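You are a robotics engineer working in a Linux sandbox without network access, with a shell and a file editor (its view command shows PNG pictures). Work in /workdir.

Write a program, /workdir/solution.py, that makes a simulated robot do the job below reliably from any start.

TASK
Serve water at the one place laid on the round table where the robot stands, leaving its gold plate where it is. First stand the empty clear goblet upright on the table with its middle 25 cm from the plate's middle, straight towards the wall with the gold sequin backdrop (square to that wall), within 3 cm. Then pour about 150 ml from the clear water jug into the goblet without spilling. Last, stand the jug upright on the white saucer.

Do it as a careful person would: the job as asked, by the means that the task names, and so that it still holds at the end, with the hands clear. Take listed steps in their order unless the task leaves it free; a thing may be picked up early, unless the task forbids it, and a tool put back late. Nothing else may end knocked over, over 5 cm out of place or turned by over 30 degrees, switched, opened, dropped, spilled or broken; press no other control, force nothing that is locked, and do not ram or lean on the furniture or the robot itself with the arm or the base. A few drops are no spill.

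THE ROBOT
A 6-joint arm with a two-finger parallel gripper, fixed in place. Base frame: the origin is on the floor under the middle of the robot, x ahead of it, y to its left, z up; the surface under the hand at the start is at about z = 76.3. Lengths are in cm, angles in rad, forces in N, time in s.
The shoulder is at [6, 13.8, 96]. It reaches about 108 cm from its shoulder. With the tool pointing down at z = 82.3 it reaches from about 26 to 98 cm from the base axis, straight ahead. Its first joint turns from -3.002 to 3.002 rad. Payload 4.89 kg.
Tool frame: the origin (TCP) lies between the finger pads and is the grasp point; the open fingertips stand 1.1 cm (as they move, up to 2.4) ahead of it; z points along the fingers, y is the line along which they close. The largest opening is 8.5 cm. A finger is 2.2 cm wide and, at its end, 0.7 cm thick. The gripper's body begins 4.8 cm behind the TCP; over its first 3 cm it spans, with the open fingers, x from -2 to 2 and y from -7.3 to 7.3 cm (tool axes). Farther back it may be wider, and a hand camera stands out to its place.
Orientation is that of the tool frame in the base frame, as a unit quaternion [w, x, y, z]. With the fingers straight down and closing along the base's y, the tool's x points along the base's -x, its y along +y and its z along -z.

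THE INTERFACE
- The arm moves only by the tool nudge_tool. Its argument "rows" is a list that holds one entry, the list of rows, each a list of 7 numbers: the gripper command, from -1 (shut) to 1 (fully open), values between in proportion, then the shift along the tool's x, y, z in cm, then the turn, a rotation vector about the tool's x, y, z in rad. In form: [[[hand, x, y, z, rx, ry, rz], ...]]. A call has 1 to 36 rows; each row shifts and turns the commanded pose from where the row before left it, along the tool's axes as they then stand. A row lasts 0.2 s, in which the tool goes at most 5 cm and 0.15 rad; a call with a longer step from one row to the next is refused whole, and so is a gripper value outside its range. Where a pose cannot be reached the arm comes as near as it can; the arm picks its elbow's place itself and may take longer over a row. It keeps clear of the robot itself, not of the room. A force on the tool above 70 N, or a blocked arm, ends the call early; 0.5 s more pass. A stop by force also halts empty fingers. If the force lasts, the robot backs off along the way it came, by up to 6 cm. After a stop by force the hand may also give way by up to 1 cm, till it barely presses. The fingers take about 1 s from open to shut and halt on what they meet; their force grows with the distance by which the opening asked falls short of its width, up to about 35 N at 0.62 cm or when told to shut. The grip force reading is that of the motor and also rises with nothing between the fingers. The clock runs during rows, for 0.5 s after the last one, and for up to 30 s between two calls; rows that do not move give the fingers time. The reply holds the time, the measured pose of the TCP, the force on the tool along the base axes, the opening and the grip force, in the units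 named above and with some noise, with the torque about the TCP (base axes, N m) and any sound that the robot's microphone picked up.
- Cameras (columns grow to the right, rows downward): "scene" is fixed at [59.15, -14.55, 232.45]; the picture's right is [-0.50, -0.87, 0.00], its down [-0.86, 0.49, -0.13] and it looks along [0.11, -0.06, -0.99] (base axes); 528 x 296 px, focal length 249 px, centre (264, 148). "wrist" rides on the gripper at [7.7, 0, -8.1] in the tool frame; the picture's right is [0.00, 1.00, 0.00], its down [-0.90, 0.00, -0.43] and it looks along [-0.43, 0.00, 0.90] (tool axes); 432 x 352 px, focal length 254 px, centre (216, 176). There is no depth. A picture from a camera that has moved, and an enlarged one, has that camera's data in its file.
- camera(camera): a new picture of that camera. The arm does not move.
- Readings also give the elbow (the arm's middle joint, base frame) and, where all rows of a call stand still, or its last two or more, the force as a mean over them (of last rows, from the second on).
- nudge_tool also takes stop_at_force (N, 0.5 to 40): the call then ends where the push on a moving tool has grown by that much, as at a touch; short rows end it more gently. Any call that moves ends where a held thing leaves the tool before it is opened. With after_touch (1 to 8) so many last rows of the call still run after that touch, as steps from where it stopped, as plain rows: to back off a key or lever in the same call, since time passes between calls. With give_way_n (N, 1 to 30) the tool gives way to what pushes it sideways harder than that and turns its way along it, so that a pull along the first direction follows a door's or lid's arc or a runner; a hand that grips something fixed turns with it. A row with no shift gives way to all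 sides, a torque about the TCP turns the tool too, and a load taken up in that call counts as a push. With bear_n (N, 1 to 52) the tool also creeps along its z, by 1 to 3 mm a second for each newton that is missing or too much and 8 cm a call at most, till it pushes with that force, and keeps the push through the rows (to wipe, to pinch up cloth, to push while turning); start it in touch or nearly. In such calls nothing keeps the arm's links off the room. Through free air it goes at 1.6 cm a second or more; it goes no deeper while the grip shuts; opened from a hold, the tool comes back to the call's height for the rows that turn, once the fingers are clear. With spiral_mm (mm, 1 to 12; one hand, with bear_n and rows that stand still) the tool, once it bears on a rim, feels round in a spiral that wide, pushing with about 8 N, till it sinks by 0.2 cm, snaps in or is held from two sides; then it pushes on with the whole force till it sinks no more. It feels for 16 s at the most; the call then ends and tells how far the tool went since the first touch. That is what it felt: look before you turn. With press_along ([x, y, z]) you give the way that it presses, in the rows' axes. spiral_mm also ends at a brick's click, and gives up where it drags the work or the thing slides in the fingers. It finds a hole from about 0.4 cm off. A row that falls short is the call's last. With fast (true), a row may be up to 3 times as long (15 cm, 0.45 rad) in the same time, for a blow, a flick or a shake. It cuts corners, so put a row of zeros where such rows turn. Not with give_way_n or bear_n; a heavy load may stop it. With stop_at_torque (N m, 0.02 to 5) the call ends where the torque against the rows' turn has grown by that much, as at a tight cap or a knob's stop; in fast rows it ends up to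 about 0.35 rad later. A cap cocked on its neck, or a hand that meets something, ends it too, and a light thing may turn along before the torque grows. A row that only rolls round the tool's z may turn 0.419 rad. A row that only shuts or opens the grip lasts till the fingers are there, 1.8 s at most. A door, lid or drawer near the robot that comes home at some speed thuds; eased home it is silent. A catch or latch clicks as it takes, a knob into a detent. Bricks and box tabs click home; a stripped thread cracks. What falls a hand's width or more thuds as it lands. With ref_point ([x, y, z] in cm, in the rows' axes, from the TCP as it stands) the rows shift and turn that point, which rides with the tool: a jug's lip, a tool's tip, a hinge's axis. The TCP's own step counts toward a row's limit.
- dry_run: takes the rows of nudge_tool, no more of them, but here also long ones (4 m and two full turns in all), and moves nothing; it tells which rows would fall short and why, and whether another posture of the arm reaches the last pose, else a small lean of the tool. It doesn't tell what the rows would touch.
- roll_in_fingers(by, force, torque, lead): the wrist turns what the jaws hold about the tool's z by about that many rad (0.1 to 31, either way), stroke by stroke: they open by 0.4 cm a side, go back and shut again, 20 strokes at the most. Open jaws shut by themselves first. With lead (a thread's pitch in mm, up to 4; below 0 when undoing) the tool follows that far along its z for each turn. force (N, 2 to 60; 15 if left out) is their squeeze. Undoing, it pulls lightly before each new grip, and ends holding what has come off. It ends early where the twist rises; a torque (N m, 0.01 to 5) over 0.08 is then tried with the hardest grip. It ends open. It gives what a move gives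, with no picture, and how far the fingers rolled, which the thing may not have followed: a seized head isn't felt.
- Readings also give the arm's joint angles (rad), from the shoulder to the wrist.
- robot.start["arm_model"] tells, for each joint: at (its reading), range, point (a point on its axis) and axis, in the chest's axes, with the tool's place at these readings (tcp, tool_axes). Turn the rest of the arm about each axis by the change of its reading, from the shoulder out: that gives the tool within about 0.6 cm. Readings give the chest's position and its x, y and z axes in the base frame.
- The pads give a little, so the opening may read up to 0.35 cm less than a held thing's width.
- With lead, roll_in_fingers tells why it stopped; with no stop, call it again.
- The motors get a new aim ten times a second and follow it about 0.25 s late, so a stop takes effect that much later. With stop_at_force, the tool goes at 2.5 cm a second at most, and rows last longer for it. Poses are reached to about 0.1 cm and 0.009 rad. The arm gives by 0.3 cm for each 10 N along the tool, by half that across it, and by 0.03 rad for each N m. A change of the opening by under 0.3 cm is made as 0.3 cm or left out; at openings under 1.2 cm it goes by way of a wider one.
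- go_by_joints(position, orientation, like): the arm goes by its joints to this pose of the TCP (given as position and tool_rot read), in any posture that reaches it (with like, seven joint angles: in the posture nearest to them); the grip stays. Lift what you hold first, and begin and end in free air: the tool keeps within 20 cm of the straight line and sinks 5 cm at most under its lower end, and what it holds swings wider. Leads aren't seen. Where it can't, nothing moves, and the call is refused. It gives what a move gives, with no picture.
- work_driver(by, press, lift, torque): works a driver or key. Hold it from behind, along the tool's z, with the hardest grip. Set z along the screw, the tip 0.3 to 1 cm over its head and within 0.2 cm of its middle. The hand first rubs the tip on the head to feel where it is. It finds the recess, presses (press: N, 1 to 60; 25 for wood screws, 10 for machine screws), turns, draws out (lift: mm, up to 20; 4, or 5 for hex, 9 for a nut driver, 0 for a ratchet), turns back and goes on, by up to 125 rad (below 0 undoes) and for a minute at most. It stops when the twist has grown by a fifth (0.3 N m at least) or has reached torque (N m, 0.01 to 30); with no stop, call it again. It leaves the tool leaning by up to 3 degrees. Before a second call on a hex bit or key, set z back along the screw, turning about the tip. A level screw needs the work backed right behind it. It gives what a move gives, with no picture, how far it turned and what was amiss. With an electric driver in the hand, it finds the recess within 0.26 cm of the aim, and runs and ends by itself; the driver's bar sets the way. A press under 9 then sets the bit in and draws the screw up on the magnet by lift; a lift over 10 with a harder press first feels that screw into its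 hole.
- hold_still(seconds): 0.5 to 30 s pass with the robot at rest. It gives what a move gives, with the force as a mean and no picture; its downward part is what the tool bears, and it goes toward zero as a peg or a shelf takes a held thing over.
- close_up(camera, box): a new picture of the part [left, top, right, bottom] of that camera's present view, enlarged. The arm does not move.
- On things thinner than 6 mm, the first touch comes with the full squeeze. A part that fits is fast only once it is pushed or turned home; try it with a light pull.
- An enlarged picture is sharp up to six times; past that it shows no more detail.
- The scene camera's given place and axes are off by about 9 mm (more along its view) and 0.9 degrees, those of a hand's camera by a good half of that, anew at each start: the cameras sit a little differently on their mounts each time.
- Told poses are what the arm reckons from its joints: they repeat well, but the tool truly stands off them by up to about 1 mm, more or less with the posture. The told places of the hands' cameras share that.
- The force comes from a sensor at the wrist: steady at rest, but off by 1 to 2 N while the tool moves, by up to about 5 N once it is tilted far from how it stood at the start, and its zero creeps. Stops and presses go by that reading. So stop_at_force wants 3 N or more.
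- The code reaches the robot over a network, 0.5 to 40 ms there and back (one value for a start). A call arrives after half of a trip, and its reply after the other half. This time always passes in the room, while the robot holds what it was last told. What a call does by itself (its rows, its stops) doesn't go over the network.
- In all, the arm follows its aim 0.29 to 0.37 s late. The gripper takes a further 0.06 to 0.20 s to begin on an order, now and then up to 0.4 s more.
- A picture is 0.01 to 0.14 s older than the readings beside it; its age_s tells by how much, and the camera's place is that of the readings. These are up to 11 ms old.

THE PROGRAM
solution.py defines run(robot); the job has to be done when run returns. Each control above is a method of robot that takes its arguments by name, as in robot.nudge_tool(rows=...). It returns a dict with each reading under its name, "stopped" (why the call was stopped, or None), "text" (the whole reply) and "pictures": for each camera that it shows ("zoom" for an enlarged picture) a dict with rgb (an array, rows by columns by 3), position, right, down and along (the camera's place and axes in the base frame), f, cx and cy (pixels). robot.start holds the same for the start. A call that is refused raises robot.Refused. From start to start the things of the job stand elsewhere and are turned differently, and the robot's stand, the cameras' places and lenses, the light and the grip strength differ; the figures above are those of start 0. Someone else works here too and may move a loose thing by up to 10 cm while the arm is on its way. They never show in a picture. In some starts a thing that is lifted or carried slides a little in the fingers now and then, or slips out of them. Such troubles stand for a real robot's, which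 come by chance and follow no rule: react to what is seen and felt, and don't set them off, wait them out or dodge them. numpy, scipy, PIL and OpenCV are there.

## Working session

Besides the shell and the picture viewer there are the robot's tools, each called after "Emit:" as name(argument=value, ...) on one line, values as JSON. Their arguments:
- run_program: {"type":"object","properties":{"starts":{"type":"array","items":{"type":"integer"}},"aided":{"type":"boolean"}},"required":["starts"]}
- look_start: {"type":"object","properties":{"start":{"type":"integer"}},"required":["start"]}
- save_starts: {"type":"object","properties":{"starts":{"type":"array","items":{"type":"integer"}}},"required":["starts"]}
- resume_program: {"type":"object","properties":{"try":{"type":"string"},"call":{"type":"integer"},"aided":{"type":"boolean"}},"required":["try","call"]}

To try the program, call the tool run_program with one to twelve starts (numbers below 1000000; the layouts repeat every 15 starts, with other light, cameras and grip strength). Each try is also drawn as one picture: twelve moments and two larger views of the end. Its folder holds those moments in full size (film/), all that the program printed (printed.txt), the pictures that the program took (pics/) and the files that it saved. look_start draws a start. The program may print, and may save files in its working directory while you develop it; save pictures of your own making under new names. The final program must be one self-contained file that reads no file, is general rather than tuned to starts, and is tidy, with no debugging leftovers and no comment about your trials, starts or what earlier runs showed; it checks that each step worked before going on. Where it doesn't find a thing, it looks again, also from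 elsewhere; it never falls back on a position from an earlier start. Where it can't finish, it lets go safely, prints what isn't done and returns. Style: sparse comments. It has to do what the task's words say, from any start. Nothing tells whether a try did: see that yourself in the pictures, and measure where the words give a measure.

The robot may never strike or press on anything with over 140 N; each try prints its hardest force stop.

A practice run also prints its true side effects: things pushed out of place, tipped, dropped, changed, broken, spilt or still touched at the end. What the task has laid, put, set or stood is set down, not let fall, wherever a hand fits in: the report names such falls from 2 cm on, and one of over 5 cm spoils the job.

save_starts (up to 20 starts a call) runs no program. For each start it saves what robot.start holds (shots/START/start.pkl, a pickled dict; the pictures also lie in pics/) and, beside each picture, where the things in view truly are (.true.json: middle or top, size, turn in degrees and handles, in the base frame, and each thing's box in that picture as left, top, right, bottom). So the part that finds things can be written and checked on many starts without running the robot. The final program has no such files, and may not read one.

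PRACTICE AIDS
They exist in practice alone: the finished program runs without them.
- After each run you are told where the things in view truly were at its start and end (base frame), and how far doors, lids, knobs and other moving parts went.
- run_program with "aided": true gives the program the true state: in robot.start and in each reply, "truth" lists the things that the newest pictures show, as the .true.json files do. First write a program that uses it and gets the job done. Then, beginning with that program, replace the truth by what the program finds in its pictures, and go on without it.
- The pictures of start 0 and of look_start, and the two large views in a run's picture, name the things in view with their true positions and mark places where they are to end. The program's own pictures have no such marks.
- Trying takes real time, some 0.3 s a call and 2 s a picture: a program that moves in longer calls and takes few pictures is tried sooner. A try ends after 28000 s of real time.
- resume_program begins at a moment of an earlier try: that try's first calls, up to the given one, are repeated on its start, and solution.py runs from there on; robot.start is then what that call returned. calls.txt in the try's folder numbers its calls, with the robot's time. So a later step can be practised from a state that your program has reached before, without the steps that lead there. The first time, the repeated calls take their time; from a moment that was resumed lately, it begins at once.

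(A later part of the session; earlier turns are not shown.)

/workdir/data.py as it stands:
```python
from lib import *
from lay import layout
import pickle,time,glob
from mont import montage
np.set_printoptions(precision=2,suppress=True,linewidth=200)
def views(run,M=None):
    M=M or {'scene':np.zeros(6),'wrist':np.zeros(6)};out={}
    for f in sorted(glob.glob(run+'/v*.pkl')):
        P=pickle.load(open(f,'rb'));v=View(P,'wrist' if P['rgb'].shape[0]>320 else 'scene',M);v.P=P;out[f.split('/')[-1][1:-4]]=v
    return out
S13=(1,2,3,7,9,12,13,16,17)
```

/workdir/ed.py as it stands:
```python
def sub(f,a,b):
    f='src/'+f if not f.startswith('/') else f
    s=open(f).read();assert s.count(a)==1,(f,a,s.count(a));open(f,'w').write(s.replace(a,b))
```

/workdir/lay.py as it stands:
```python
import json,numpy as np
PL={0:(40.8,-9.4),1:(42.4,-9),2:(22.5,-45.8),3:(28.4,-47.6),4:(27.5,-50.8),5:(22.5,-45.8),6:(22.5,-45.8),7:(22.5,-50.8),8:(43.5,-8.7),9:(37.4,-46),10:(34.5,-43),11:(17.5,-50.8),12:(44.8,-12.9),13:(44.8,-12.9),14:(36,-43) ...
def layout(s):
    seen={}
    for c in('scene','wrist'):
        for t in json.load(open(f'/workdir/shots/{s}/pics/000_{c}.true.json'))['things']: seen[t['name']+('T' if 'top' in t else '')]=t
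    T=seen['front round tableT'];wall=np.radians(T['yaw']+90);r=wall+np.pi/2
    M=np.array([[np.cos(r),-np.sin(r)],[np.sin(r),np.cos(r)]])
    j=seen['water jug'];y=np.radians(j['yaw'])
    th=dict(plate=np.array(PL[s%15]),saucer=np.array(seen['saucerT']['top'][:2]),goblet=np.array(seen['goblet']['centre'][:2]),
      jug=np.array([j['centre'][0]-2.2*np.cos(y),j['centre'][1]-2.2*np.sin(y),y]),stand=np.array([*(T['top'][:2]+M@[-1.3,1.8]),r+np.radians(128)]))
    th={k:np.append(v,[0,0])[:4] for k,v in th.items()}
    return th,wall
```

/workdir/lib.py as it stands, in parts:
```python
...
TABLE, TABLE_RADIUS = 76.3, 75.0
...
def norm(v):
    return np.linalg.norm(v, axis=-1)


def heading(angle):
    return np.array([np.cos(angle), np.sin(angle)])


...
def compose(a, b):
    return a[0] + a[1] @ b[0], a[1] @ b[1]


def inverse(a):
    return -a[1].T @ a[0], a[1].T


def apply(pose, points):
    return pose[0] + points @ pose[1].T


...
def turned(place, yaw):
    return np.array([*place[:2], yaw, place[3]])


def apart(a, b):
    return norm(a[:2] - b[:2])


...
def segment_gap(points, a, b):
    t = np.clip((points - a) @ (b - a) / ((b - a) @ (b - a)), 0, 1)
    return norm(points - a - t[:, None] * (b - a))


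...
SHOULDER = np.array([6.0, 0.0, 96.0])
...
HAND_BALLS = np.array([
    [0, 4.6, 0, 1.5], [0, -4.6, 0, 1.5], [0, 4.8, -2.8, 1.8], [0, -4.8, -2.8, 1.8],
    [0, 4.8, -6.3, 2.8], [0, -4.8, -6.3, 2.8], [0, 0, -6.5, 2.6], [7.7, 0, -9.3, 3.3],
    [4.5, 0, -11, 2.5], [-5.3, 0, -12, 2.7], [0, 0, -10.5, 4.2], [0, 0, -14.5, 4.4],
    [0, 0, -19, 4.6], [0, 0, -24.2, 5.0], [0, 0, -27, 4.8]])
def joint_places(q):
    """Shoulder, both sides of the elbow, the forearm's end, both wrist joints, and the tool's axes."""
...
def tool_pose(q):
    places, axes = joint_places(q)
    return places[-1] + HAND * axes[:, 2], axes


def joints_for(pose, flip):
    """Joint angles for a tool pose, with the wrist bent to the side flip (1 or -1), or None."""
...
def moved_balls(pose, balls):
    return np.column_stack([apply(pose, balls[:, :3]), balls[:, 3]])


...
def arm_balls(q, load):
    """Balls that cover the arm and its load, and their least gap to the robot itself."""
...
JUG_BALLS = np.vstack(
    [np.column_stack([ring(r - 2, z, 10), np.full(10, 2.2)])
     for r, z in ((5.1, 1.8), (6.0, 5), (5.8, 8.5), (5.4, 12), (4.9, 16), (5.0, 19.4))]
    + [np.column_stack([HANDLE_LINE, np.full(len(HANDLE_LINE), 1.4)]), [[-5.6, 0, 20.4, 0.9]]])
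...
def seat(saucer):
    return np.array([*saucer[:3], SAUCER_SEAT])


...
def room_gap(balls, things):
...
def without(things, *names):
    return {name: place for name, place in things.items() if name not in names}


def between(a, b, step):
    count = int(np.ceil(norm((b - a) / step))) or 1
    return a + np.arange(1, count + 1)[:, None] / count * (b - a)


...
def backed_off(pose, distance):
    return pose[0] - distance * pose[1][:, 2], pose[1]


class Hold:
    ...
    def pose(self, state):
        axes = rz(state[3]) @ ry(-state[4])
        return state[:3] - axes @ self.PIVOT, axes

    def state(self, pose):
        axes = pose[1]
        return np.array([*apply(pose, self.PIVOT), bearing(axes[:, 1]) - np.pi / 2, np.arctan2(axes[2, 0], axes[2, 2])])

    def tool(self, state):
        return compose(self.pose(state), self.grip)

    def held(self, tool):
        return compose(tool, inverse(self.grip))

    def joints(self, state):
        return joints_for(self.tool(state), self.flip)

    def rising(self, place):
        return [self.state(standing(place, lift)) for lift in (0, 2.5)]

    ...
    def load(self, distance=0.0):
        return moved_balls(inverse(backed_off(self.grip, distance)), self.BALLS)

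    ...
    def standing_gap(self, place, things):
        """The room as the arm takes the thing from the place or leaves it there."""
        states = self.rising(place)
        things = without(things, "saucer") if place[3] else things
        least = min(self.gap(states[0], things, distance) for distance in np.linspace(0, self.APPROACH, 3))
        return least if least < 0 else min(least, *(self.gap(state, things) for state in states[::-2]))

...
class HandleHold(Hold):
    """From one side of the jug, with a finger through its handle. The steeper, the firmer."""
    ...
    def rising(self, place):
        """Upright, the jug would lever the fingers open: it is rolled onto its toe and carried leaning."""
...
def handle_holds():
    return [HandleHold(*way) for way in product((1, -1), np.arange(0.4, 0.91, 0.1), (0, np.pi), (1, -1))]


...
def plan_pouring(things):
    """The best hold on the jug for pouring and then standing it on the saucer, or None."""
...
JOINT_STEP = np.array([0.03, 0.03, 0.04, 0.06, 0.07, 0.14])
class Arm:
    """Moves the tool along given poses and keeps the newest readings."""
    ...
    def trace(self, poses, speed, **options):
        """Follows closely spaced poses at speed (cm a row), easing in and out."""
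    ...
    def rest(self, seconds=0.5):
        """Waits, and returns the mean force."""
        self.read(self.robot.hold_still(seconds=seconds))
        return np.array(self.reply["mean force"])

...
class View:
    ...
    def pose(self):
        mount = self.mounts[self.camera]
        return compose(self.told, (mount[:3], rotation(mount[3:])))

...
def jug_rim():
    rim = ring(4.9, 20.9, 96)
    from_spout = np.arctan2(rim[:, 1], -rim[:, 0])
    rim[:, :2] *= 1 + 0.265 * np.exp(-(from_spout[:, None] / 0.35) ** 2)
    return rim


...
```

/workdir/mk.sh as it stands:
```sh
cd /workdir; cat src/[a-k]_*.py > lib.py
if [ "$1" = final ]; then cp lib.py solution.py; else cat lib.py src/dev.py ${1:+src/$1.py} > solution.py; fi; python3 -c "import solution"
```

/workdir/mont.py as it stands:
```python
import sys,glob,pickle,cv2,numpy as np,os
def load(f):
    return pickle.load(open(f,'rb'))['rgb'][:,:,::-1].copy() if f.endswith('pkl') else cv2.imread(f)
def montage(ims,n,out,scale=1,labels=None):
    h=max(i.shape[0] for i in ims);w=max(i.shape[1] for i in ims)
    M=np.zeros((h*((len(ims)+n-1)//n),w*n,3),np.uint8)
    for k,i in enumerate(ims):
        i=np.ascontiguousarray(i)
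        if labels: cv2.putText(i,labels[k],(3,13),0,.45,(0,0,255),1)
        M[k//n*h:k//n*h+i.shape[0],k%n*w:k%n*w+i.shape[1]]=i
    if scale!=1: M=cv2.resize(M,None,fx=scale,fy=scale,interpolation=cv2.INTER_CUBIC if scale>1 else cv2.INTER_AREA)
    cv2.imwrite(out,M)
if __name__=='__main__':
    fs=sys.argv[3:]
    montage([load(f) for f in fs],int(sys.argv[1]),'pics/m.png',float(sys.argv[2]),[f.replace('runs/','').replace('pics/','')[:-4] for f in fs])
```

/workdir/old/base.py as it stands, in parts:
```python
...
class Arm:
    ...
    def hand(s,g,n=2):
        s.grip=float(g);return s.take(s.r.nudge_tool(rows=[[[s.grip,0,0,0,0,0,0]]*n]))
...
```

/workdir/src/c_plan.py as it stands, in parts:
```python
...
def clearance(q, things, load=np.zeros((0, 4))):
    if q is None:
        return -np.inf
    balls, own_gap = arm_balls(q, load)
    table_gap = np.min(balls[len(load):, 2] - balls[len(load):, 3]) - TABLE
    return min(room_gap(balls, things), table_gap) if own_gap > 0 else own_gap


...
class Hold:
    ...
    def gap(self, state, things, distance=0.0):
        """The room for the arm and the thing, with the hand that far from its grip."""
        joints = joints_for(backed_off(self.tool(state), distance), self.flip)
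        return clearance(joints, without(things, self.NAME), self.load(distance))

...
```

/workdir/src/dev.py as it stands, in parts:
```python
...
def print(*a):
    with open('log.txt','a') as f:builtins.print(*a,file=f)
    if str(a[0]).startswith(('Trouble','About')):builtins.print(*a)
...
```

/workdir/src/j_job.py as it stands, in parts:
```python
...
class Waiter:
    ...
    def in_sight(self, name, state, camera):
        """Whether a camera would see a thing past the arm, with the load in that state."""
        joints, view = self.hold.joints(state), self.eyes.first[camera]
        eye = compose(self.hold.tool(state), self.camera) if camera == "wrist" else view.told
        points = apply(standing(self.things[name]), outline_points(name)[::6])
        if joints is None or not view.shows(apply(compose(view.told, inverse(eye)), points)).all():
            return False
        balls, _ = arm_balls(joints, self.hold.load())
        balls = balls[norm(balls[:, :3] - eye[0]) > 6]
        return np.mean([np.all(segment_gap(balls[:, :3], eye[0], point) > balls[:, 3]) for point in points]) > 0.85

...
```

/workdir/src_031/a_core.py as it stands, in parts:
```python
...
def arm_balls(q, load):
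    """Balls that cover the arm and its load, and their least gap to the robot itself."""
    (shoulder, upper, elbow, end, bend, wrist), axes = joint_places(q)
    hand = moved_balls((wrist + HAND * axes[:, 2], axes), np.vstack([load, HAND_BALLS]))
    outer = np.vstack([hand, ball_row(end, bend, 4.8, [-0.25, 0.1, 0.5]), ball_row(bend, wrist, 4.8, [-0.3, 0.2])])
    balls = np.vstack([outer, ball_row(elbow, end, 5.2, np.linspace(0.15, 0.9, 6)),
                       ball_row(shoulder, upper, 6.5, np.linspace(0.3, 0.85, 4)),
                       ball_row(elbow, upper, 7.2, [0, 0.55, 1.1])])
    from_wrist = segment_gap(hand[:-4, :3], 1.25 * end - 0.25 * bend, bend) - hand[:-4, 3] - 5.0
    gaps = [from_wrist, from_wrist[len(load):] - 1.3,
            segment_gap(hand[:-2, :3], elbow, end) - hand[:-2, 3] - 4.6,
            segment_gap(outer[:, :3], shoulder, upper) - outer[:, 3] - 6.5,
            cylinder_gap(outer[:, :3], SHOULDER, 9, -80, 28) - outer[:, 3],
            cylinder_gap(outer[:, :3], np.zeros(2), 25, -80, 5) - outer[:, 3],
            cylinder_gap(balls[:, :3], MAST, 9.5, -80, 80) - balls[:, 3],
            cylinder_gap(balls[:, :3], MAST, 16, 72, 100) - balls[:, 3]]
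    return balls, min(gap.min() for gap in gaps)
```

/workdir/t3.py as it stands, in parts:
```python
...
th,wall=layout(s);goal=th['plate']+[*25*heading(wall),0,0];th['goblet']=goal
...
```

```bash
cd /workdir && python3 - <<'E'
from data import *
for v in ('v378_scene_watch_load-jug','v383_scene_watch_load-jug','v385_scene_seen_in_place-saucer'):
  P=pickle.load(open(f'runs/033_start1/{v}.pkl','rb'));th=P['things']
  T=pickle.load(open(f'runs/033_start1/v385_scene_seen_in_place-saucer.pkl','rb'))['tool']
  h=HandleHold(-1,.8,0,1);h.grip=P['grip']
  st=h.state(h.held(T));pl=turned(seat(th['saucer']),st[3])
  print(v,st,h.standing_gap(pl,th))
  for s in h.rising(pl):
    q=h.joints(s);print('  ',s[4].round(2),q,arm_balls(q,h.load())[1].round(2))
E
```

```text
v378_scene_watch_load-jug [43.54 -0.75 97.76  0.76  0.7 ] 3.624120997003841
   0.0 [ 0.38  0.59  1.76  2.4   2.41 -2.14] 0.0
   0.12 [ 0.36  0.52  1.86  2.55  2.36 -2.17] 0.65
   0.24 [ 0.34  0.45  1.95  2.7   2.31 -2.18] 1.39
   0.36 [ 0.31  0.38  2.05  2.85  2.25 -2.2 ] 2.26
   0.48 [ 0.27  0.32  2.14  3.    2.19 -2.21] 3.29
   0.6 [ 0.23  0.27  2.24  3.15  2.11 -2.21] 4.48
   0.7 [ 0.18  0.11  2.28  3.11  2.05 -2.21] 5.26
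v383_scene_watch_load-jug [43.53 -0.68 97.61  0.75  0.71] 3.6304894280935276
   0.0 [ 0.39  0.59  1.76  2.39  2.41 -2.15] 0.03
   0.12 [ 0.37  0.52  1.85  2.54  2.36 -2.17] 0.68
   0.24 [ 0.34  0.45  1.95  2.69  2.31 -2.19] 1.4
   0.36 [ 0.31  0.38  2.05  2.84  2.26 -2.2 ] 2.26
   0.48 [ 0.27  0.32  2.14  2.99  2.19 -2.21] 3.26
   0.6 [ 0.23  0.27  2.24  3.15  2.12 -2.22] 4.43
   0.7 [ 0.19  0.11  2.28  3.11  2.05 -2.22] 5.22
v385_scene_seen_in_place-saucer [43.47 -0.51 97.56  0.74  0.7 ] 3.639289033707061
   0.0 [ 0.39  0.59  1.76  2.41  2.41 -2.15] 0.05
   0.12 [ 0.37  0.51  1.86  2.56  2.37 -2.18] 0.65
   0.24 [ 0.34  0.44  1.95  2.71  2.32 -2.19] 1.37
   0.36 [ 0.31  0.38  2.05  2.86  2.26 -2.21] 2.21
   0.48 [ 0.28  0.32  2.15  3.01  2.2  -2.22] 3.21
   0.6 [ 0.23  0.27  2.24  3.16  2.13 -2.22] 4.36
   0.7 [ 0.19  0.11  2.28  3.13  2.06 -2.22] 5.18
```

```bash
cd /workdir && cat t4.py; cat lay.py; python3 - <<'E'
from data import *
# least gap between the held jug and the arm's own links in earlier runs
for d in sorted(glob.glob('runs/03[01]_*')):
  m=[]
  for f in sorted(glob.glob(d+'/v*scene_watch_load-jug.pkl')):
    P=pickle.load(open(f,'rb'));q=joints_for(P['tool'],1)
    if q is None:continue
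    load=moved_balls(inverse(P['grip']),JUG_BALLS);Q=[q]
    h=HandleHold(1,.8,0,1);h.grip=P['grip'];st=h.state(h.held(P['tool']))
    if not m:Q+=[h.joints(h.rising(P['things']['jug'])[0])]
    if f==sorted(glob.glob(d+'/v*scene_watch_load-jug.pkl'))[-1]:Q+=[h.joints(h.rising(turned(seat(P['things']['saucer']),st[3]))[0])]
    g=99
    for q in Q:
      if q is None:continue
      (sh,up,el,end,bend,wr),ax=joint_places(q);B=moved_balls(tool_pose(q),load)
      g=min(g,(segment_gap(B[:,:3],1.25*end-.25*bend,bend)-B[:,3]-5).min(),(segment_gap(B[:,:3],el,end)-B[:,3]-4.6).min())
    m.append(g)
  print(d,np.round(m,1))
E
python3 -c "
from PIL import Image
im=Image.open('/workdir/runs/034_start1/film/11_539s.png');print(im.size);w,h=im.size
im.crop((int(.1*w),int(.48*h),int(.4*w),int(.88*h))).resize((1100,825),Image.LANCZOS).save('/workdir/pics/wrist_housing.png')"
```

```text
from data import *
import sys
rng=np.random.default_rng(int(sys.argv[1]))
R=float(sys.argv[2]);n=int(sys.argv[3])
for s in map(int,sys.argv[4:]):
    res=[]
    for k in range(n):
        th,wall=layout(s);goal=th['plate']+[*25*heading(wall),0,0];th['goblet']=goal
        while 1:
            d=R*np.sqrt(rng.uniform(.2,1))*heading(rng.uniform(0,6.3));j=th['jug']+[*d,rng.normal()*.02*R,0]
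            if apart(j,th['plate'])>23 and apart(j,th['saucer'])>13.5 and apart(j,goal)>12 and apart(j,th['stand'])>24:break
        th['jug']=j;th['stand']=th['stand']+[*rng.normal(size=2)*.7,0,0]
        h=plan_pouring(th)
        if h:res.append('.');continue
        t=time.time()
        try:h,w,p=plan_turning(th);res.append(f'T({apart(p,j):.0f},{p[2]-j[2]:.1f},{h.merit/3:.1f},{time.time()-t:.0f}s)')
        except Trouble:res.append('FAIL'+str(d.round(0))+f'{apart(j,SHOULDER):.0f},{apart(j,th["saucer"]):.1f},{apart(j,th["plate"]):.1f}')
    print(s,*res,flush=True)
import json,numpy as np
PL={0:(40.8,-9.4),1:(42.4,-9),2:(22.5,-45.8),3:(28.4,-47.6),4:(27.5,-50.8),5:(22.5,-45.8),6:(22.5,-45.8),7:(22.5,-50.8),8:(43.5,-8.7),9:(37.4,-46),10:(34.5,-43),11:(17.5,-50.8),12:(44.8,-12.9),13:(44.8,-12.9),14:(36,-43)}
def layout(s):
    seen={}
    for c in('scene','wrist'):
        for t in json.load(open(f'/workdir/shots/{s}/pics/000_{c}.true.json'))['things']: seen[t['name']+('T' if 'top' in t else '')]=t
    T=seen['front round tableT'];wall=np.radians(T['yaw']+90);r=wall+np.pi/2
    M=np.array([[np.cos(r),-np.sin(r)],[np.sin(r),np.cos(r)]])
    j=seen['water jug'];y=np.radians(j['yaw'])
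    th=dict(plate=np.array(PL[s%15]),saucer=np.array(seen['saucerT']['top'][:2]),goblet=np.array(seen['goblet']['centre'][:2]),
      jug=np.array([j['centre'][0]-2.2*np.cos(y),j['centre'][1]-2.2*np.sin(y),y]),stand=np.array([*(T['top'][:2]+M@[-1.3,1.8]),r+np.radians(128)]))
    th={k:np.append(v,[0,0])[:4] for k,v in th.items()}
    return th,wall
runs/030_start30 [12.5 14.  13.9 14.  15.  14.8]
runs/030_start31 [ 2.   8.2 10.8 10.7  7.1  2.3]
runs/030_start32 [12.8 14.3 10.2 10.3  9.8  6.8]
runs/030_start33 [13.7 14.7 14.5 14.5 13.5 12.8]
runs/030_start34 [ 0.8 14.6 14.5 14.6 13.7  2.7]
runs/030_start35 [17.3 17.6 17.7 17.9 18.3 18.3 18.  13.1]
runs/030_start36 [ 0.3 12.6 14.4 14.3 10.3  0.4]
runs/030_start37 [ 0.2  7.1 14.  13.6  8.5  0.1]
runs/030_start40 [12.5 16.  16.2 16.2 15.5 15. ]
runs/030_start41 [17.4 16.3 16.1 16.  16.1 11. ]
runs/030_start42 [11.9 13.7 13.7 14.  12.6]
runs/030_start43 [12.9 15.8 15.4 15.4  9.6  8.6]
runs/031_start20 [17.4 18.1 13.5 14.1 14.2 13.9 13.4 14.1 11.   0.3]
runs/031_start32 [11.9  8.9  8.9  8.6  8.3  8.   8.8  8.8  8.8]
runs/031_start35 [17.3 18.  18.1 17.7 17.7 17.7 17.7 16.7  9.4]
runs/031_start37 [ 0.2 10.1 15.9 15.5 15.  14.4 15.9 11.4  3.8]
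runs/031_start38 [12.9 13.7 13.8 13.6 13.3 13.7 16.4 11.6 11.1]
runs/031_start39 [12.7 15.6 16.  15.6 15.1 13.8 16.1 15.2 15. ]
runs/031_start42 [11.9 13.6 13.6 13.4 13.9 11.2 12.4 13.5 13.3 13.2 13.8 11.2 12.5 13.4 13.3 13.1 12.8 12.2 13.4 11.8 10.5]
runs/031_start44 [12.9 15.  15.3 15.  14.7 14.2 15.5 14.8 15.5]
runs/031_start45 [12.5 14.2 14.7 14.4 14.  13.7 14.9 15.  15.5]
runs/031_start46 [ 0.   8.7  9.7 10.7 11.4 11.8  9.6  6.8  0.1]
runs/031_start49 [ 0.  13.4 15.  14.6 14.  13.5 15.  13.8 16.  10.5]
runs/031_start52 [ 0.2 11.8 16.2 15.6 15.2 14.7 16.  13.7  7.8]
(640, 400)
```

View /workdir/pics/wrist_housing.png

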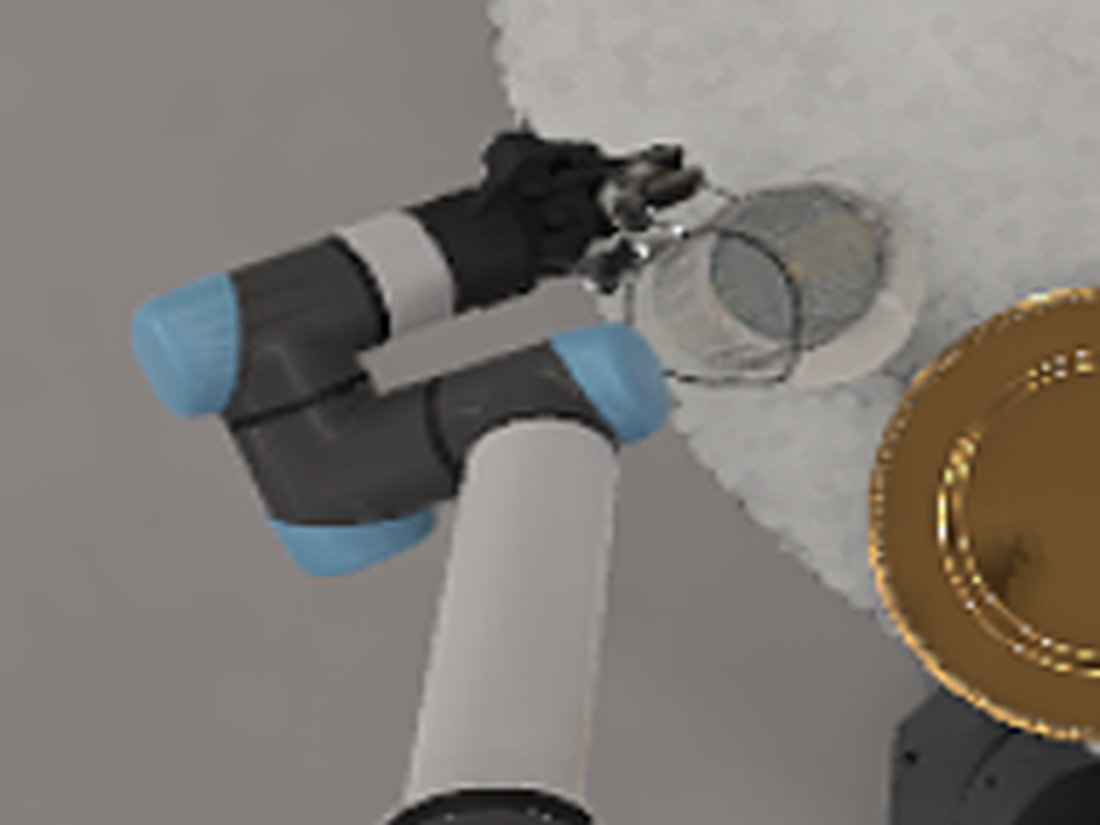

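```bash
cd /workdir && sed -i 's/^def views/_hh=HandleHold.__init__\ndef hh(self,side,pitch,roll,flip):\n    _hh(self,side,pitch,roll,flip);self.side,self.pitch=(side,round(roll)),round(pitch,1)\nHandleHold.__init__=hh\ndef views/' data.py && python3 t.py | grep -v goblet > /tmp/before.txt; cat > /tmp/e.py <<'E'
import sys;sys.path.insert(0,'/workdir')
from ed import sub
sub('a_core.py','''    """Balls that cover the arm and its load, and their least gap to the robot itself."""''','''    """Balls that cover the load and the arm, their least gap to the robot itself, and that of the load alone."""''')
sub('a_core.py','''    from_wrist = segment_gap(hand[:-4, :3], 1.25 * end - 0.25 * bend, bend) - hand[:-4, 3] - 5.0
    gaps = [from_wrist, from_wrist[len(load):] - 1.3,
''','''    gaps = [segment_gap(hand[:-4, :3], 1.25 * end - 0.25 * bend, bend) - hand[:-4, 3] - 6.3,
''')
sub('a_core.py','''    return balls, min(gap.min() for gap in gaps)''','''    return balls, min(gap.min() for gap in gaps), min(gap[:len(load)].min(initial=np.inf) for gap in gaps)''')
sub('c_plan.py','''    balls, own_gap = arm_balls(q, load)''','''    balls, own_gap, load_gap = arm_balls(q, load)''')
sub('c_plan.py','''table_gap) if own_gap''','''table_gap, load_gap) if own_gap''')
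sub('j_job.py','''        balls, _ = arm_balls(joints, self.hold.load())''','''        balls = arm_balls(joints, self.hold.load())[0]''')
E
python3 /tmp/e.py; sh mk.sh; python3 t.py | grep -v goblet > /tmp/after.txt; paste -d'\n' /tmp/before.txt /tmp/after.txt | awk '{print int((NR-1)/2), $0}'
```

```text
0    1.0s (1, 0) 0.6 1 turn -1.14 entry 0.7 room 3.0 4 (3, np.float64(0.65))
0    1.0s (1, 0) 0.6 1 turn -1.14 entry 0.7 room 3.0 4 (3, np.float64(0.65))
1    0.5s (-1, 0) 0.9 1 turn -0.04 entry 6.5 room 3.0 2 (2, np.float64(-0.0))
1    0.5s (-1, 0) 0.9 1 turn -0.04 entry 0.7 room 3.0 2 (2, np.float64(-0.26))
2    0.7s (1, 3) 0.8 1 turn -0.94 entry 5.8 room 1.9 3 (2, np.float64(-0.26))
2    0.8s (1, 3) 0.8 1 turn -0.94 entry 5.8 room 1.9 3 (2, np.float64(-0.26))
3    1.1s (1, 3) 0.8 1 turn 0.06 entry 4.3 room 3.0 3 (3, np.float64(-0.0))
3    1.2s (1, 3) 0.8 1 turn 0.06 entry 4.3 room 3.0 3 (4, np.float64(-0.0))
4    0.9s (-1, 3) 0.8 1 turn 0.26 entry 7.5 room 3.0 2 (2, np.float64(-0.0))
4    NONE 0.048821210861206055
5    1.0s (-1, 3) 0.8 1 turn -0.94 entry 5.9 room 3.0 2 (2, np.float64(-0.0))
5    1.0s (-1, 3) 0.8 1 turn -0.94 entry 5.9 room 3.0 2 (2, np.float64(-0.0))
6    0.9s (-1, 3) 0.8 1 turn 0.26 entry 7.5 room 3.0 2 (2, np.float64(-0.0))
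6    5.9s (-1, 3) 0.5 1 turn 0.26 entry 0.5 room 3.0 2 (2, np.float64(0.13))
7    0.5s (-1, 3) 0.8 1 turn 0.76 entry 3.2 room 3.0 2 (2, np.float64(-0.0))
7    0.3s (-1, 3) 0.9 1 turn 0.76 entry 0.9 room 3.0 2 (2, np.float64(0.26))
8    0.9s (1, 0) 0.6 1 turn -1.04 entry 0.9 room 3.0 3 (3, np.float64(0.79))
8    1.0s (1, 0) 0.6 1 turn -1.04 entry 0.9 room 3.0 4 (3, np.float64(0.79))
9    0.5s (1, 0) 0.6 1 turn -1.44 entry 0.8 room 3.0 4 (3, np.float64(1.05))
9    0.4s (1, 0) 0.6 1 turn -1.44 entry 0.8 room 3.0 3 (3, np.float64(1.05))
10    1.2s (1, 3) 0.6 1 turn -2.54 entry 0.3 room 3.0 3 (2, np.float64(0.52))
10    1.3s (1, 3) 0.6 1 turn -2.54 entry 0.3 room 3.0 3 (2, np.float64(0.52))
11    0.8s (-1, 3) 0.8 1 turn -1.24 entry 6.3 room 3.0 2 (2, np.float64(-0.0))
11    0.8s (-1, 3) 0.8 1 turn -1.24 entry 6.3 room 3.0 2 (2, np.float64(-0.0))
12    1.3s (1, 3) 0.8 1 turn -1.54 entry 5.7 room 2.0 4 (3, np.float64(-0.13))
12    1.3s (1, 3) 0.8 1 turn -1.54 entry 5.7 room 2.0 3 (3, np.float64(-0.13))
13    0.5s (1, 3) 0.6 1 turn -1.54 entry 0.8 room 2.6 3 (3, np.float64(-0.0))
13    0.7s (1, 3) 0.6 1 turn -1.54 entry 0.8 room 2.6 3 (3, np.float64(-0.0))
14    0.5s (1, 0) 0.6 1 turn -1.44 entry 0.8 room 2.7 4 (3, np.float64(1.05))
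14    0.6s (1, 0) 0.6 1 turn -1.44 entry 0.8 room 2.7 4 (3, np.float64(1.05))
```

```bash
cd /workdir && cat > t10.py <<'E'
from data import *
def rel(q,jugpose):
    (sh,up,el,end,bend,wr),ax=joint_places(q);side=(bend-end)/norm(bend-end);fw=(end-el)/norm(end-el);e=end+.7*side
    P=apply(jugpose,jug_rim())-e
    s=P@side;rad=norm(P-s[:,None]*side)
    cap=np.hypot(np.minimum(s+2,0),rad)-4
    cyl=np.hypot(np.maximum(-s-4.8,0),np.maximum(rad-2.9,0))-1
    fore=segment_gap(P,-fw*38,-fw*.2)-3.8
    i=cyl.argmin()
    return 'capsule %.2f (s %.1f) cyl %.2f (s %.1f rad %.1f dz %.1f) fore %.2f'%(cap.min(),s[cap.argmin()],cyl[i],s[i],rad[i],P[i,2],fore.min())
if __name__=='__main__':
  P=pickle.load(open('runs/033_start1/v389_scene_watch_load-jug.pkl','rb'));t=P['truth']['jug'];print(t)
  G=pickle.load(open('runs/033_start1/v392_scene_watch_load-jug.pkl','rb'))['grip']
  J=compose(P['tool'],inverse(G));J=(J[0]+np.array(t['centre'])-apply(J,np.array([2.2,0,10.5])),J[1])
  print('touching',rel(joints_for(P['tool'],1),J))
  T=pickle.load(open(f'runs/033_start1/v385_scene_seen_in_place-saucer.pkl','rb'))
  h=HandleHold(-1,.8,0,1);h.grip=T['grip'];st=h.state(h.held(T['tool']));pl=turned(seat(T['things']['saucer']),st[3])
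  for s in h.rising(pl)[:4]:print('  plan',s[4].round(2),rel(h.joints(s),h.pose(s)))
  for s,w in((1,(-1,.9,0)),(4,(-1,.8,np.pi)),(4,(-1,.9,np.pi)),(6,(-1,.8,np.pi)),(6,(-1,.9,np.pi)),(7,(-1,.8,np.pi)),(7,(-1,.9,np.pi))):
    th,wall=layout(s);h=HandleHold(*w,1)
    for st in h.rising(th['jug'])[:2]:print(s,w[1],st[4].round(2),h.joints(st),rel(h.joints(st),h.pose(st)),'model %.1f'%(arm_balls(h.joints(st),h.load())[2]+1.3))
E
python3 t10.py
```

```text
{'name': 'water jug', 'centre': [60.4, 13.9, 88.5], 'size': [17.5, 11.9, 21.0], 'yaw': 46.0, 'tilt': 9, 'foot_top_z': [76.4, 100.5], 'handles': [[65.6, 19.5, 92.3]]}
touching capsule 1.69 (s -3.9) cyl 1.41 (s -4.4 rad 5.3 dz -5.3) fore 2.96
  plan 0.0 capsule 1.73 (s -3.6) cyl 1.57 (s -3.8 rad 5.5 dz -5.5) fore 2.91
  plan 0.12 capsule 2.26 (s -3.6) cyl 2.14 (s -3.7 rad 6.0 dz -6.0) fore 3.37
  plan 0.24 capsule 2.89 (s -3.4) cyl 2.83 (s -3.6 rad 6.7 dz -6.5) fore 3.91
  plan 0.36 capsule 3.63 (s -3.1) cyl 3.64 (s -3.3 rad 7.5 dz -7.0) fore 4.54
1 0.9 0.0 [ 0.27  1.04  0.87  1.91  2.31 -2.08] capsule 3.63 (s -2.2) cyl 3.73 (s -2.2 rad 7.6 dz -7.6) fore 4.20 model 2.0
1 0.9 0.12 [ 0.25  0.93  1.04  2.1   2.26 -2.1 ] capsule 4.21 (s -1.9) cyl 4.31 (s -1.9 rad 8.2 dz -8.1) fore 4.74 model 2.6
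4 0.8 0.0 [-0.59  1.39  0.28  2.    2.34  0.66] capsule 2.05 (s -6.1) cyl 1.03 (s -6.1 rad 4.5 dz -2.7) fore 3.78 model 0.1
4 0.8 0.12 [-0.62  1.23  0.57  2.22  2.26  0.66] capsule 2.81 (s -5.7) cyl 1.92 (s -6.2 rad 5.5 dz -3.8) fore 4.35 model 1.1Traceback (most recent call last):
  File "/workdir/t10.py", line 21, in <module>
    for st in h.rising(th['jug'])[:2]:print(s,w[1],st[4].round(2),h.joints(st),rel(h.joints(st),h.pose(st)),'model %.1f'%(arm_balls(h.joints(st),h.load())[2]+1.3))
                                                                               ~~~^^^^^^^^^^^^^^^^^^^^^^^^^
  File "/workdir/t10.py", line 3, in rel
    (sh,up,el,end,bend,wr),ax=joint_places(q);side=(bend-end)/norm(bend-end);fw=(end-el)/norm(end-el);e=end+.7*side
                              ~~~~~~~~~~~~^^^
  File "/workdir/lib.py", line 134, in joint_places
    turn = rz(q[0])
              ~^^^
TypeError: 'NoneType' object is not subscriptable
```

```bash
cd /workdir && cat > src/x11.py <<'E'
def run(robot):
    a=Arm(robot);a.opening=0;q0=a.joints.copy()
    def go(q,sp=1):a.trace([a.aim]+[tool_pose(x) for x in between(a.joints,q,JOINT_STEP/2)],sp)
    def at(q4,q5):
        q=q0.copy();q[3]=q4;q[2]+=q4-q0[3];q[4]=q5;q[5]=-2.17;return q
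    go(at(2.9,2.05));go(at(2.9,2.41))
    for q4 in np.arange(2.9,2.0,-.07):
        go(at(q4,2.41),.5);f=a.rest()
        builtins.print(a.joints,f,a.reply['ft_torque'],[k for k in a.reply if 'leant' in k])
        if any('leant' in k for k in a.reply):break
E
sh mk.sh x11; grep "383 t\|386\|387" runs/033_start1/log.txt | cut -c1-200
```

```text
[276 t=387] follow 1.43 38.7 [-0.4, -1.6, -12.5]
[383 t=530] watch_load jug w 1.43 F [-0.31, -2.11, -11.06] slide [-0.18 -0.06  0.4 ] [-2.   2.2] tilt 40.2 roll 0.5 ERR [-0.19  0.05 -0.47] tilt 40 40 yaw -1
!!SLID jug [ 0.26 -0.03  0.35] call 386 w 1.43 tilt 6
   stop@ 386 stopped in row 36: the arm was blocked; the commanded pose is now the measured one [-0.2, -1.3, -10.4] 1.43
   extra@ 386 {'the forearm leant on something, up to 153 N': '', 'hardest press of base, trunk or arm so far': '142 N', 'stops so far': 1}
   stop@ 387 the arm was blocked; the commanded pose is now the measured one [-0.2, -1.6, -9.7] 1.43
   extra@ 387 {'the forearm leant on something, up to 126 N': '', 'hardest press of base, trunk or arm so far': '142 N', 'stops so far': 2}
```

Emit:
resume_program(try="033_start1", call=382, aided=true)

```text
start 1: the program ran to its end; ended at 538 s after 4 calls; force stops 0; side effects: jug tipped; jug is still touched; picture: runs/035_start1/film.png
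truly, at the start (base frame, cm): goblet middle [77.8, -17.0, 83.7], turned -135.0 degrees; front round table top [95.5, -38.9, 76.3], turned -135.0 degrees; water jug middle [81.2, 15.3, 86.8], turned 38.0 degrees; saucer top [58.0, 12.7, 76.9], turned -135.0 degrees; charger plate middle [42.4, -9.0, 77.2], turned -135.0 degrees; flat-topped centrepiece stand middle [93.3, -38.6, 133.3], turned -97.0 degrees
truly, at the end (base frame, cm): goblet middle [60.5, -26.3, 83.7], turned -135.0 degrees; front round table top [95.5, -38.9, 76.3], turned -135.0 degrees; water jug middle [56.3, 2.5, 106.2], turned 36.0 degrees; saucer middle [58.0, 12.7, 77.3], turned -135.0 degrees; charger plate middle [42.4, -9.0, 77.2], turned -135.0 degrees
truly, parts that move: flat-topped stand chandelier turns from -35 (shut) to 35 (open) degrees: 0 at the start, 0 to 0 on the way, 0 at the end
[ 0.18  0.1   2.07  2.91  2.4  -2.18] [  3.18  -3.04 -11.02] [0.44, -0.47, 0.5] ['the forearm leant on something, up to 8 N']
```

```bash
cd /workdir && cat > t11.py <<'E'
from t10 import *
T=pickle.load(open(f'runs/033_start1/v385_scene_seen_in_place-saucer.pkl','rb'))
J=compose(T['tool'],inverse(T['grip']));J=(J[0]-[-.19,.05,-.47],J[1]);G=compose(inverse(J),T['tool'])
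for q in ([ 0.18,0.1,2.07,2.91,2.4,-2.18],[0.382,0.564,1.82,2.539,2.41,-2.175],[ 0.38,0.56,1.84,2.62,2.4,-2.2 ]):
    q=np.array(q);P=tool_pose(q);print(rel(q,compose(P,inverse(G))),arm_balls(q,moved_balls(inverse(G),JUG_BALLS))[1:])
    (sh,up,el,end,bend,wr),ax=joint_places(q);B=moved_balls(P,HAND_BALLS)
    print('  hand-fore',segment_gap(B[:,:3],el,end)-B[:,3]-3.8)
    side=(bend-end)/13.4;fw=(end-el)/39.2;F=(end+.7*side,np.column_stack([np.cross(side,fw),side,fw]))
    R=apply(inverse(F),apply(compose(P,inverse(G)),jug_rim()));print(R[np.argsort(norm(R))[:40:5]])
E
python3 t11.py; python3 -c "
from PIL import Image
import glob
im=Image.open(sorted(glob.glob('/workdir/runs/035_start1/film/*'))[-1]);w,h=im.size
im.crop((int(.15*w),int(.48*h),int(.45*w),int(.88*h))).resize((900,750),Image.LANCZOS).save('/workdir/pics/wrist_housing2.png')"
```

```text
capsule 1.55 (s -3.9) cyl 1.27 (s -4.2 rad 5.2 dz -4.1) fore 2.85 (np.float64(-1.4674977565312668), np.float64(-1.4674977565312668))
  hand-fore [11.58 17.75  8.86 15.99  5.27 13.34  9.19  8.4   7.77  8.78  6.02  5.29  5.88  7.92  9.91]
[[ 0.42 -3.73  5.29]
 [ 1.28 -4.05  5.02]
 [-1.1  -3.6   5.77]
 [ 2.53 -4.96  4.63]
 [-2.57 -3.99  6.25]
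 [ 3.45 -6.24  4.35]
 [-3.84 -4.86  6.67]
 [ 4.05 -7.74  4.17]]
capsule 1.43 (s -3.9) cyl 1.14 (s -4.2 rad 5.0 dz -5.0) fore 2.73 (np.float64(-1.6015685342670034), np.float64(-1.6015685342670034))
  hand-fore [11.47 17.64  8.75 15.89  5.16 13.25  9.09  8.32  7.69  8.7   5.93  5.22  5.84  7.92  9.93]
[[ 2.26 -3.75  4.65]
 [ 2.97 -4.07  4.08]
 [ 1.02 -3.63  5.65]
 [ 4.   -4.97  3.26]
 [-0.18 -4.02  6.62]
 [ 4.75 -6.25  2.66]
 [-1.22 -4.9   7.46]
 [ 5.24 -7.75  2.27]]
capsule 1.47 (s -4.1) cyl 1.11 (s -4.5 rad 5.0 dz -5.0) fore 2.81 (np.float64(-1.5641772441116704), np.float64(-1.5641772441116704))
  hand-fore [11.57 17.75  8.85 16.    5.25 13.35  9.19  8.53  7.85  8.68  6.02  5.29  5.88  7.92  9.91]
[[ 1.97 -3.95  4.73]
 [ 1.21 -3.73  5.27]
 [ 3.13 -4.69  3.92]
 [-0.1  -3.79  6.19]
 [ 4.03 -5.85  3.3 ]
 [-1.31 -4.36  7.05]
 [ 4.61 -7.29  2.91]
 [-2.31 -5.37  7.77]]
```

View /workdir/pics/wrist_housing2.png

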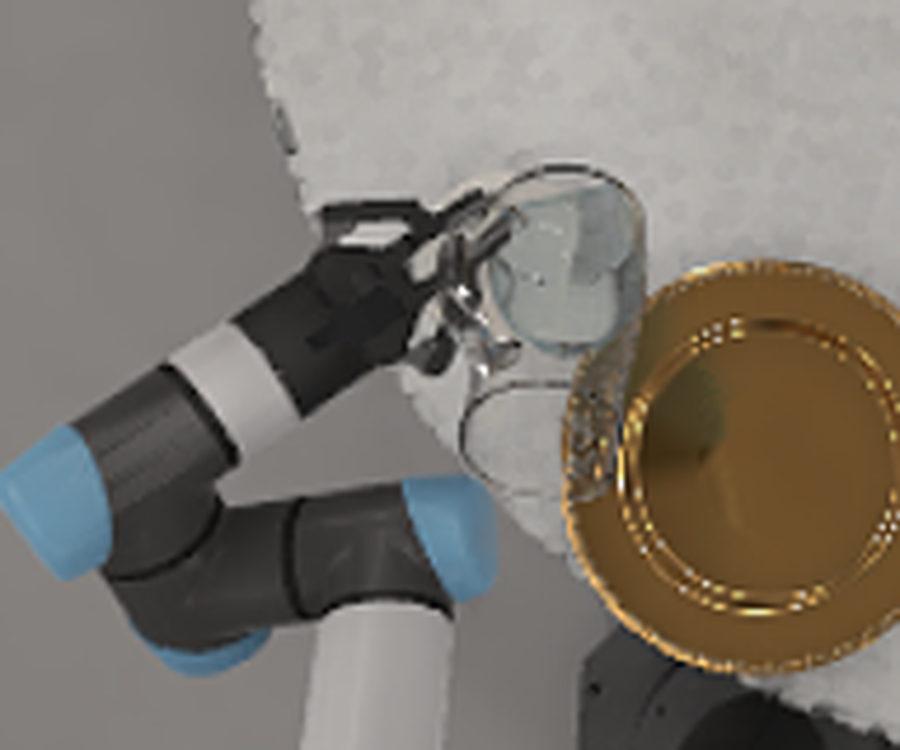

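```bash
cd /workdir && cat > t12.py <<'E'
from data import *
import sys
def why(h,st,th,d):
    q=joints_for(backed_off(h.tool(st),d),h.flip)
    if q is None:return {'ik':-9}
    L=h.load(d);B,own,lg=arm_balls(q,L);n=len(L);out={'own':own,'table':(B[n:,2]-B[n:,3]).min()-TABLE}
    for k,v in without(th,'jug').items():
        out['jug-'+k]=room_gap(B[:n],{k:v});g=[room_gap(B[i:i+1],{k:v}) for i in range(n,len(B))];out[f'arm{np.argmin(g)}-'+k+' z%.0f'%(B[n+np.argmin(g),2]-TABLE)]=min(g)
    return out
for s in range(15):
    th,wall=layout(s);th['goblet']=th['plate']+[*25*heading(wall),0,0]
    h=plan_pouring(th);print(s,h and (h.side,h.pitch),'reach %.0f'%apart(th['jug'],SHOULDER),'| others',[(o.side,float(o.pitch),o.flip,round(float(o.standing_gap(th['jug'],th)),1)) for o in handle_holds() if o.pitch>.45 and o.standing_gap(th['jug'],th)>-1.5][:14] if s in (1,4,6,7,0,10) else '')
    if not h:continue
    R={}
    S=h.rising(th['jug'])
    for st,d in [(S[0],4),(S[0],8)]+[(x,0) for x in S]:
        for k,v in why(h,st,th,d).items():R[k]=min(v,R.get(k,99))
    print('    ',{k:round(float(v),1) for k,v in R.items() if v<2.5})
E
python3 t12.py
```

```text
0 ((1, 0), np.float64(0.6)) reach 71 | others [((1, 0), 0.5, 1, 0.4), ((1, 3), 0.5, 1, 0.4), ((1, 0), 0.6, 1, 0.7), ((1, 3), 0.6, 1, 0.7), ((1, 0), 0.7, 1, -0.4), ((1, 3), 0.7, 1, -0.4)]
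     {'arm14-stand z27': 1.0, 'arm13-stand z28': 0.7, 'arm14-stand z25': 1.4}
1 ((-1, 0), np.float64(0.9)) reach 75 | others [((-1, 0), 0.8, 1, -1.4), ((-1, 3), 0.8, 1, -1.4), ((-1, 0), 0.9, 1, 0.7), ((-1, 3), 0.9, 1, 0.7)]
     {'own': 0.7}
2 ((1, 3), np.float64(0.8)) reach 70 | others 
     {}
3 ((1, 3), np.float64(0.8)) reach 83 | others 
     {}
4 None reach 88 | others [((-1, 0), 0.5, 1, 0.2), ((-1, 3), 0.5, 1, 0.2), ((-1, 0), 0.6, 1, -0.4), ((-1, 3), 0.6, 1, -0.4), ((-1, 0), 0.7, 1, -1.2), ((-1, 3), 0.7, 1, -1.2), ((-1, 0), 0.8, 1, -1.2), ((-1, 3), 0.8, 1, -1.2)]
5 ((-1, 3), np.float64(0.8)) reach 82 | others 
     {}
6 ((-1, 3), np.float64(0.5)) reach 78 | others [((-1, 0), 0.5, 1, 0.5), ((-1, 3), 0.5, 1, 0.5), ((-1, 0), 0.6, 1, -0.1), ((-1, 3), 0.6, 1, -0.1), ((-1, 0), 0.7, 1, -0.9), ((-1, 3), 0.7, 1, -0.9), ((-1, 0), 0.8, 1, -1.0), ((-1, 3), 0.8, 1, -1.0), ((-1, 0), 0.9, 1, -0.1), ((-1, 3), 0.9, 1, -0.1)]
     {'own': 0.5}
7 ((-1, 3), np.float64(0.9)) reach 68 | others [((-1, 0), 0.8, 1, -1.2), ((-1, 3), 0.8, 1, -1.2), ((-1, 0), 0.9, 1, 0.9), ((-1, 3), 0.9, 1, 0.9)]
     {'own': 0.9}
8 ((1, 0), np.float64(0.6)) reach 74 | others 
     {'arm14-stand z27': 1.1, 'arm13-stand z28': 0.9, 'arm15-goblet z22': 2.0, 'arm14-stand z25': 1.6}
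9 ((1, 0), np.float64(0.6)) reach 86 | others 
     {'arm14-stand z27': 1.0, 'arm13-stand z28': 0.8, 'arm17-goblet z22': 2.3, 'arm14-stand z25': 1.5}
10 ((1, 3), np.float64(0.6)) reach 79 | others [((1, 0), 0.5, 1, -0.3), ((1, 3), 0.5, 1, 0.0), ((1, 0), 0.6, 1, 0.8), ((1, 3), 0.6, 1, 0.3), ((1, 0), 0.7, 1, -0.3), ((1, 3), 0.7, 1, -0.3)]
     {'arm14-stand z27': 1.0, 'arm7-goblet z14': 0.3, 'arm13-stand z28': 0.8, 'arm14-stand z25': 1.5}
11 ((-1, 3), np.float64(0.8)) reach 79 | others 
     {}
12 ((1, 3), np.float64(0.8)) reach 75 | others 
     {}
13 ((1, 3), np.float64(0.6)) reach 74 | others 
     {'arm14-stand z27': 1.0, 'arm13-stand z28': 0.8, 'arm15-goblet z22': 2.0, 'arm14-stand z25': 1.5}
14 ((1, 0), np.float64(0.6)) reach 83 | others 
     {'arm14-stand z27': 1.0, 'arm13-stand z28': 0.8, 'arm17-goblet z22': 2.0, 'arm14-stand z25': 1.5}
```

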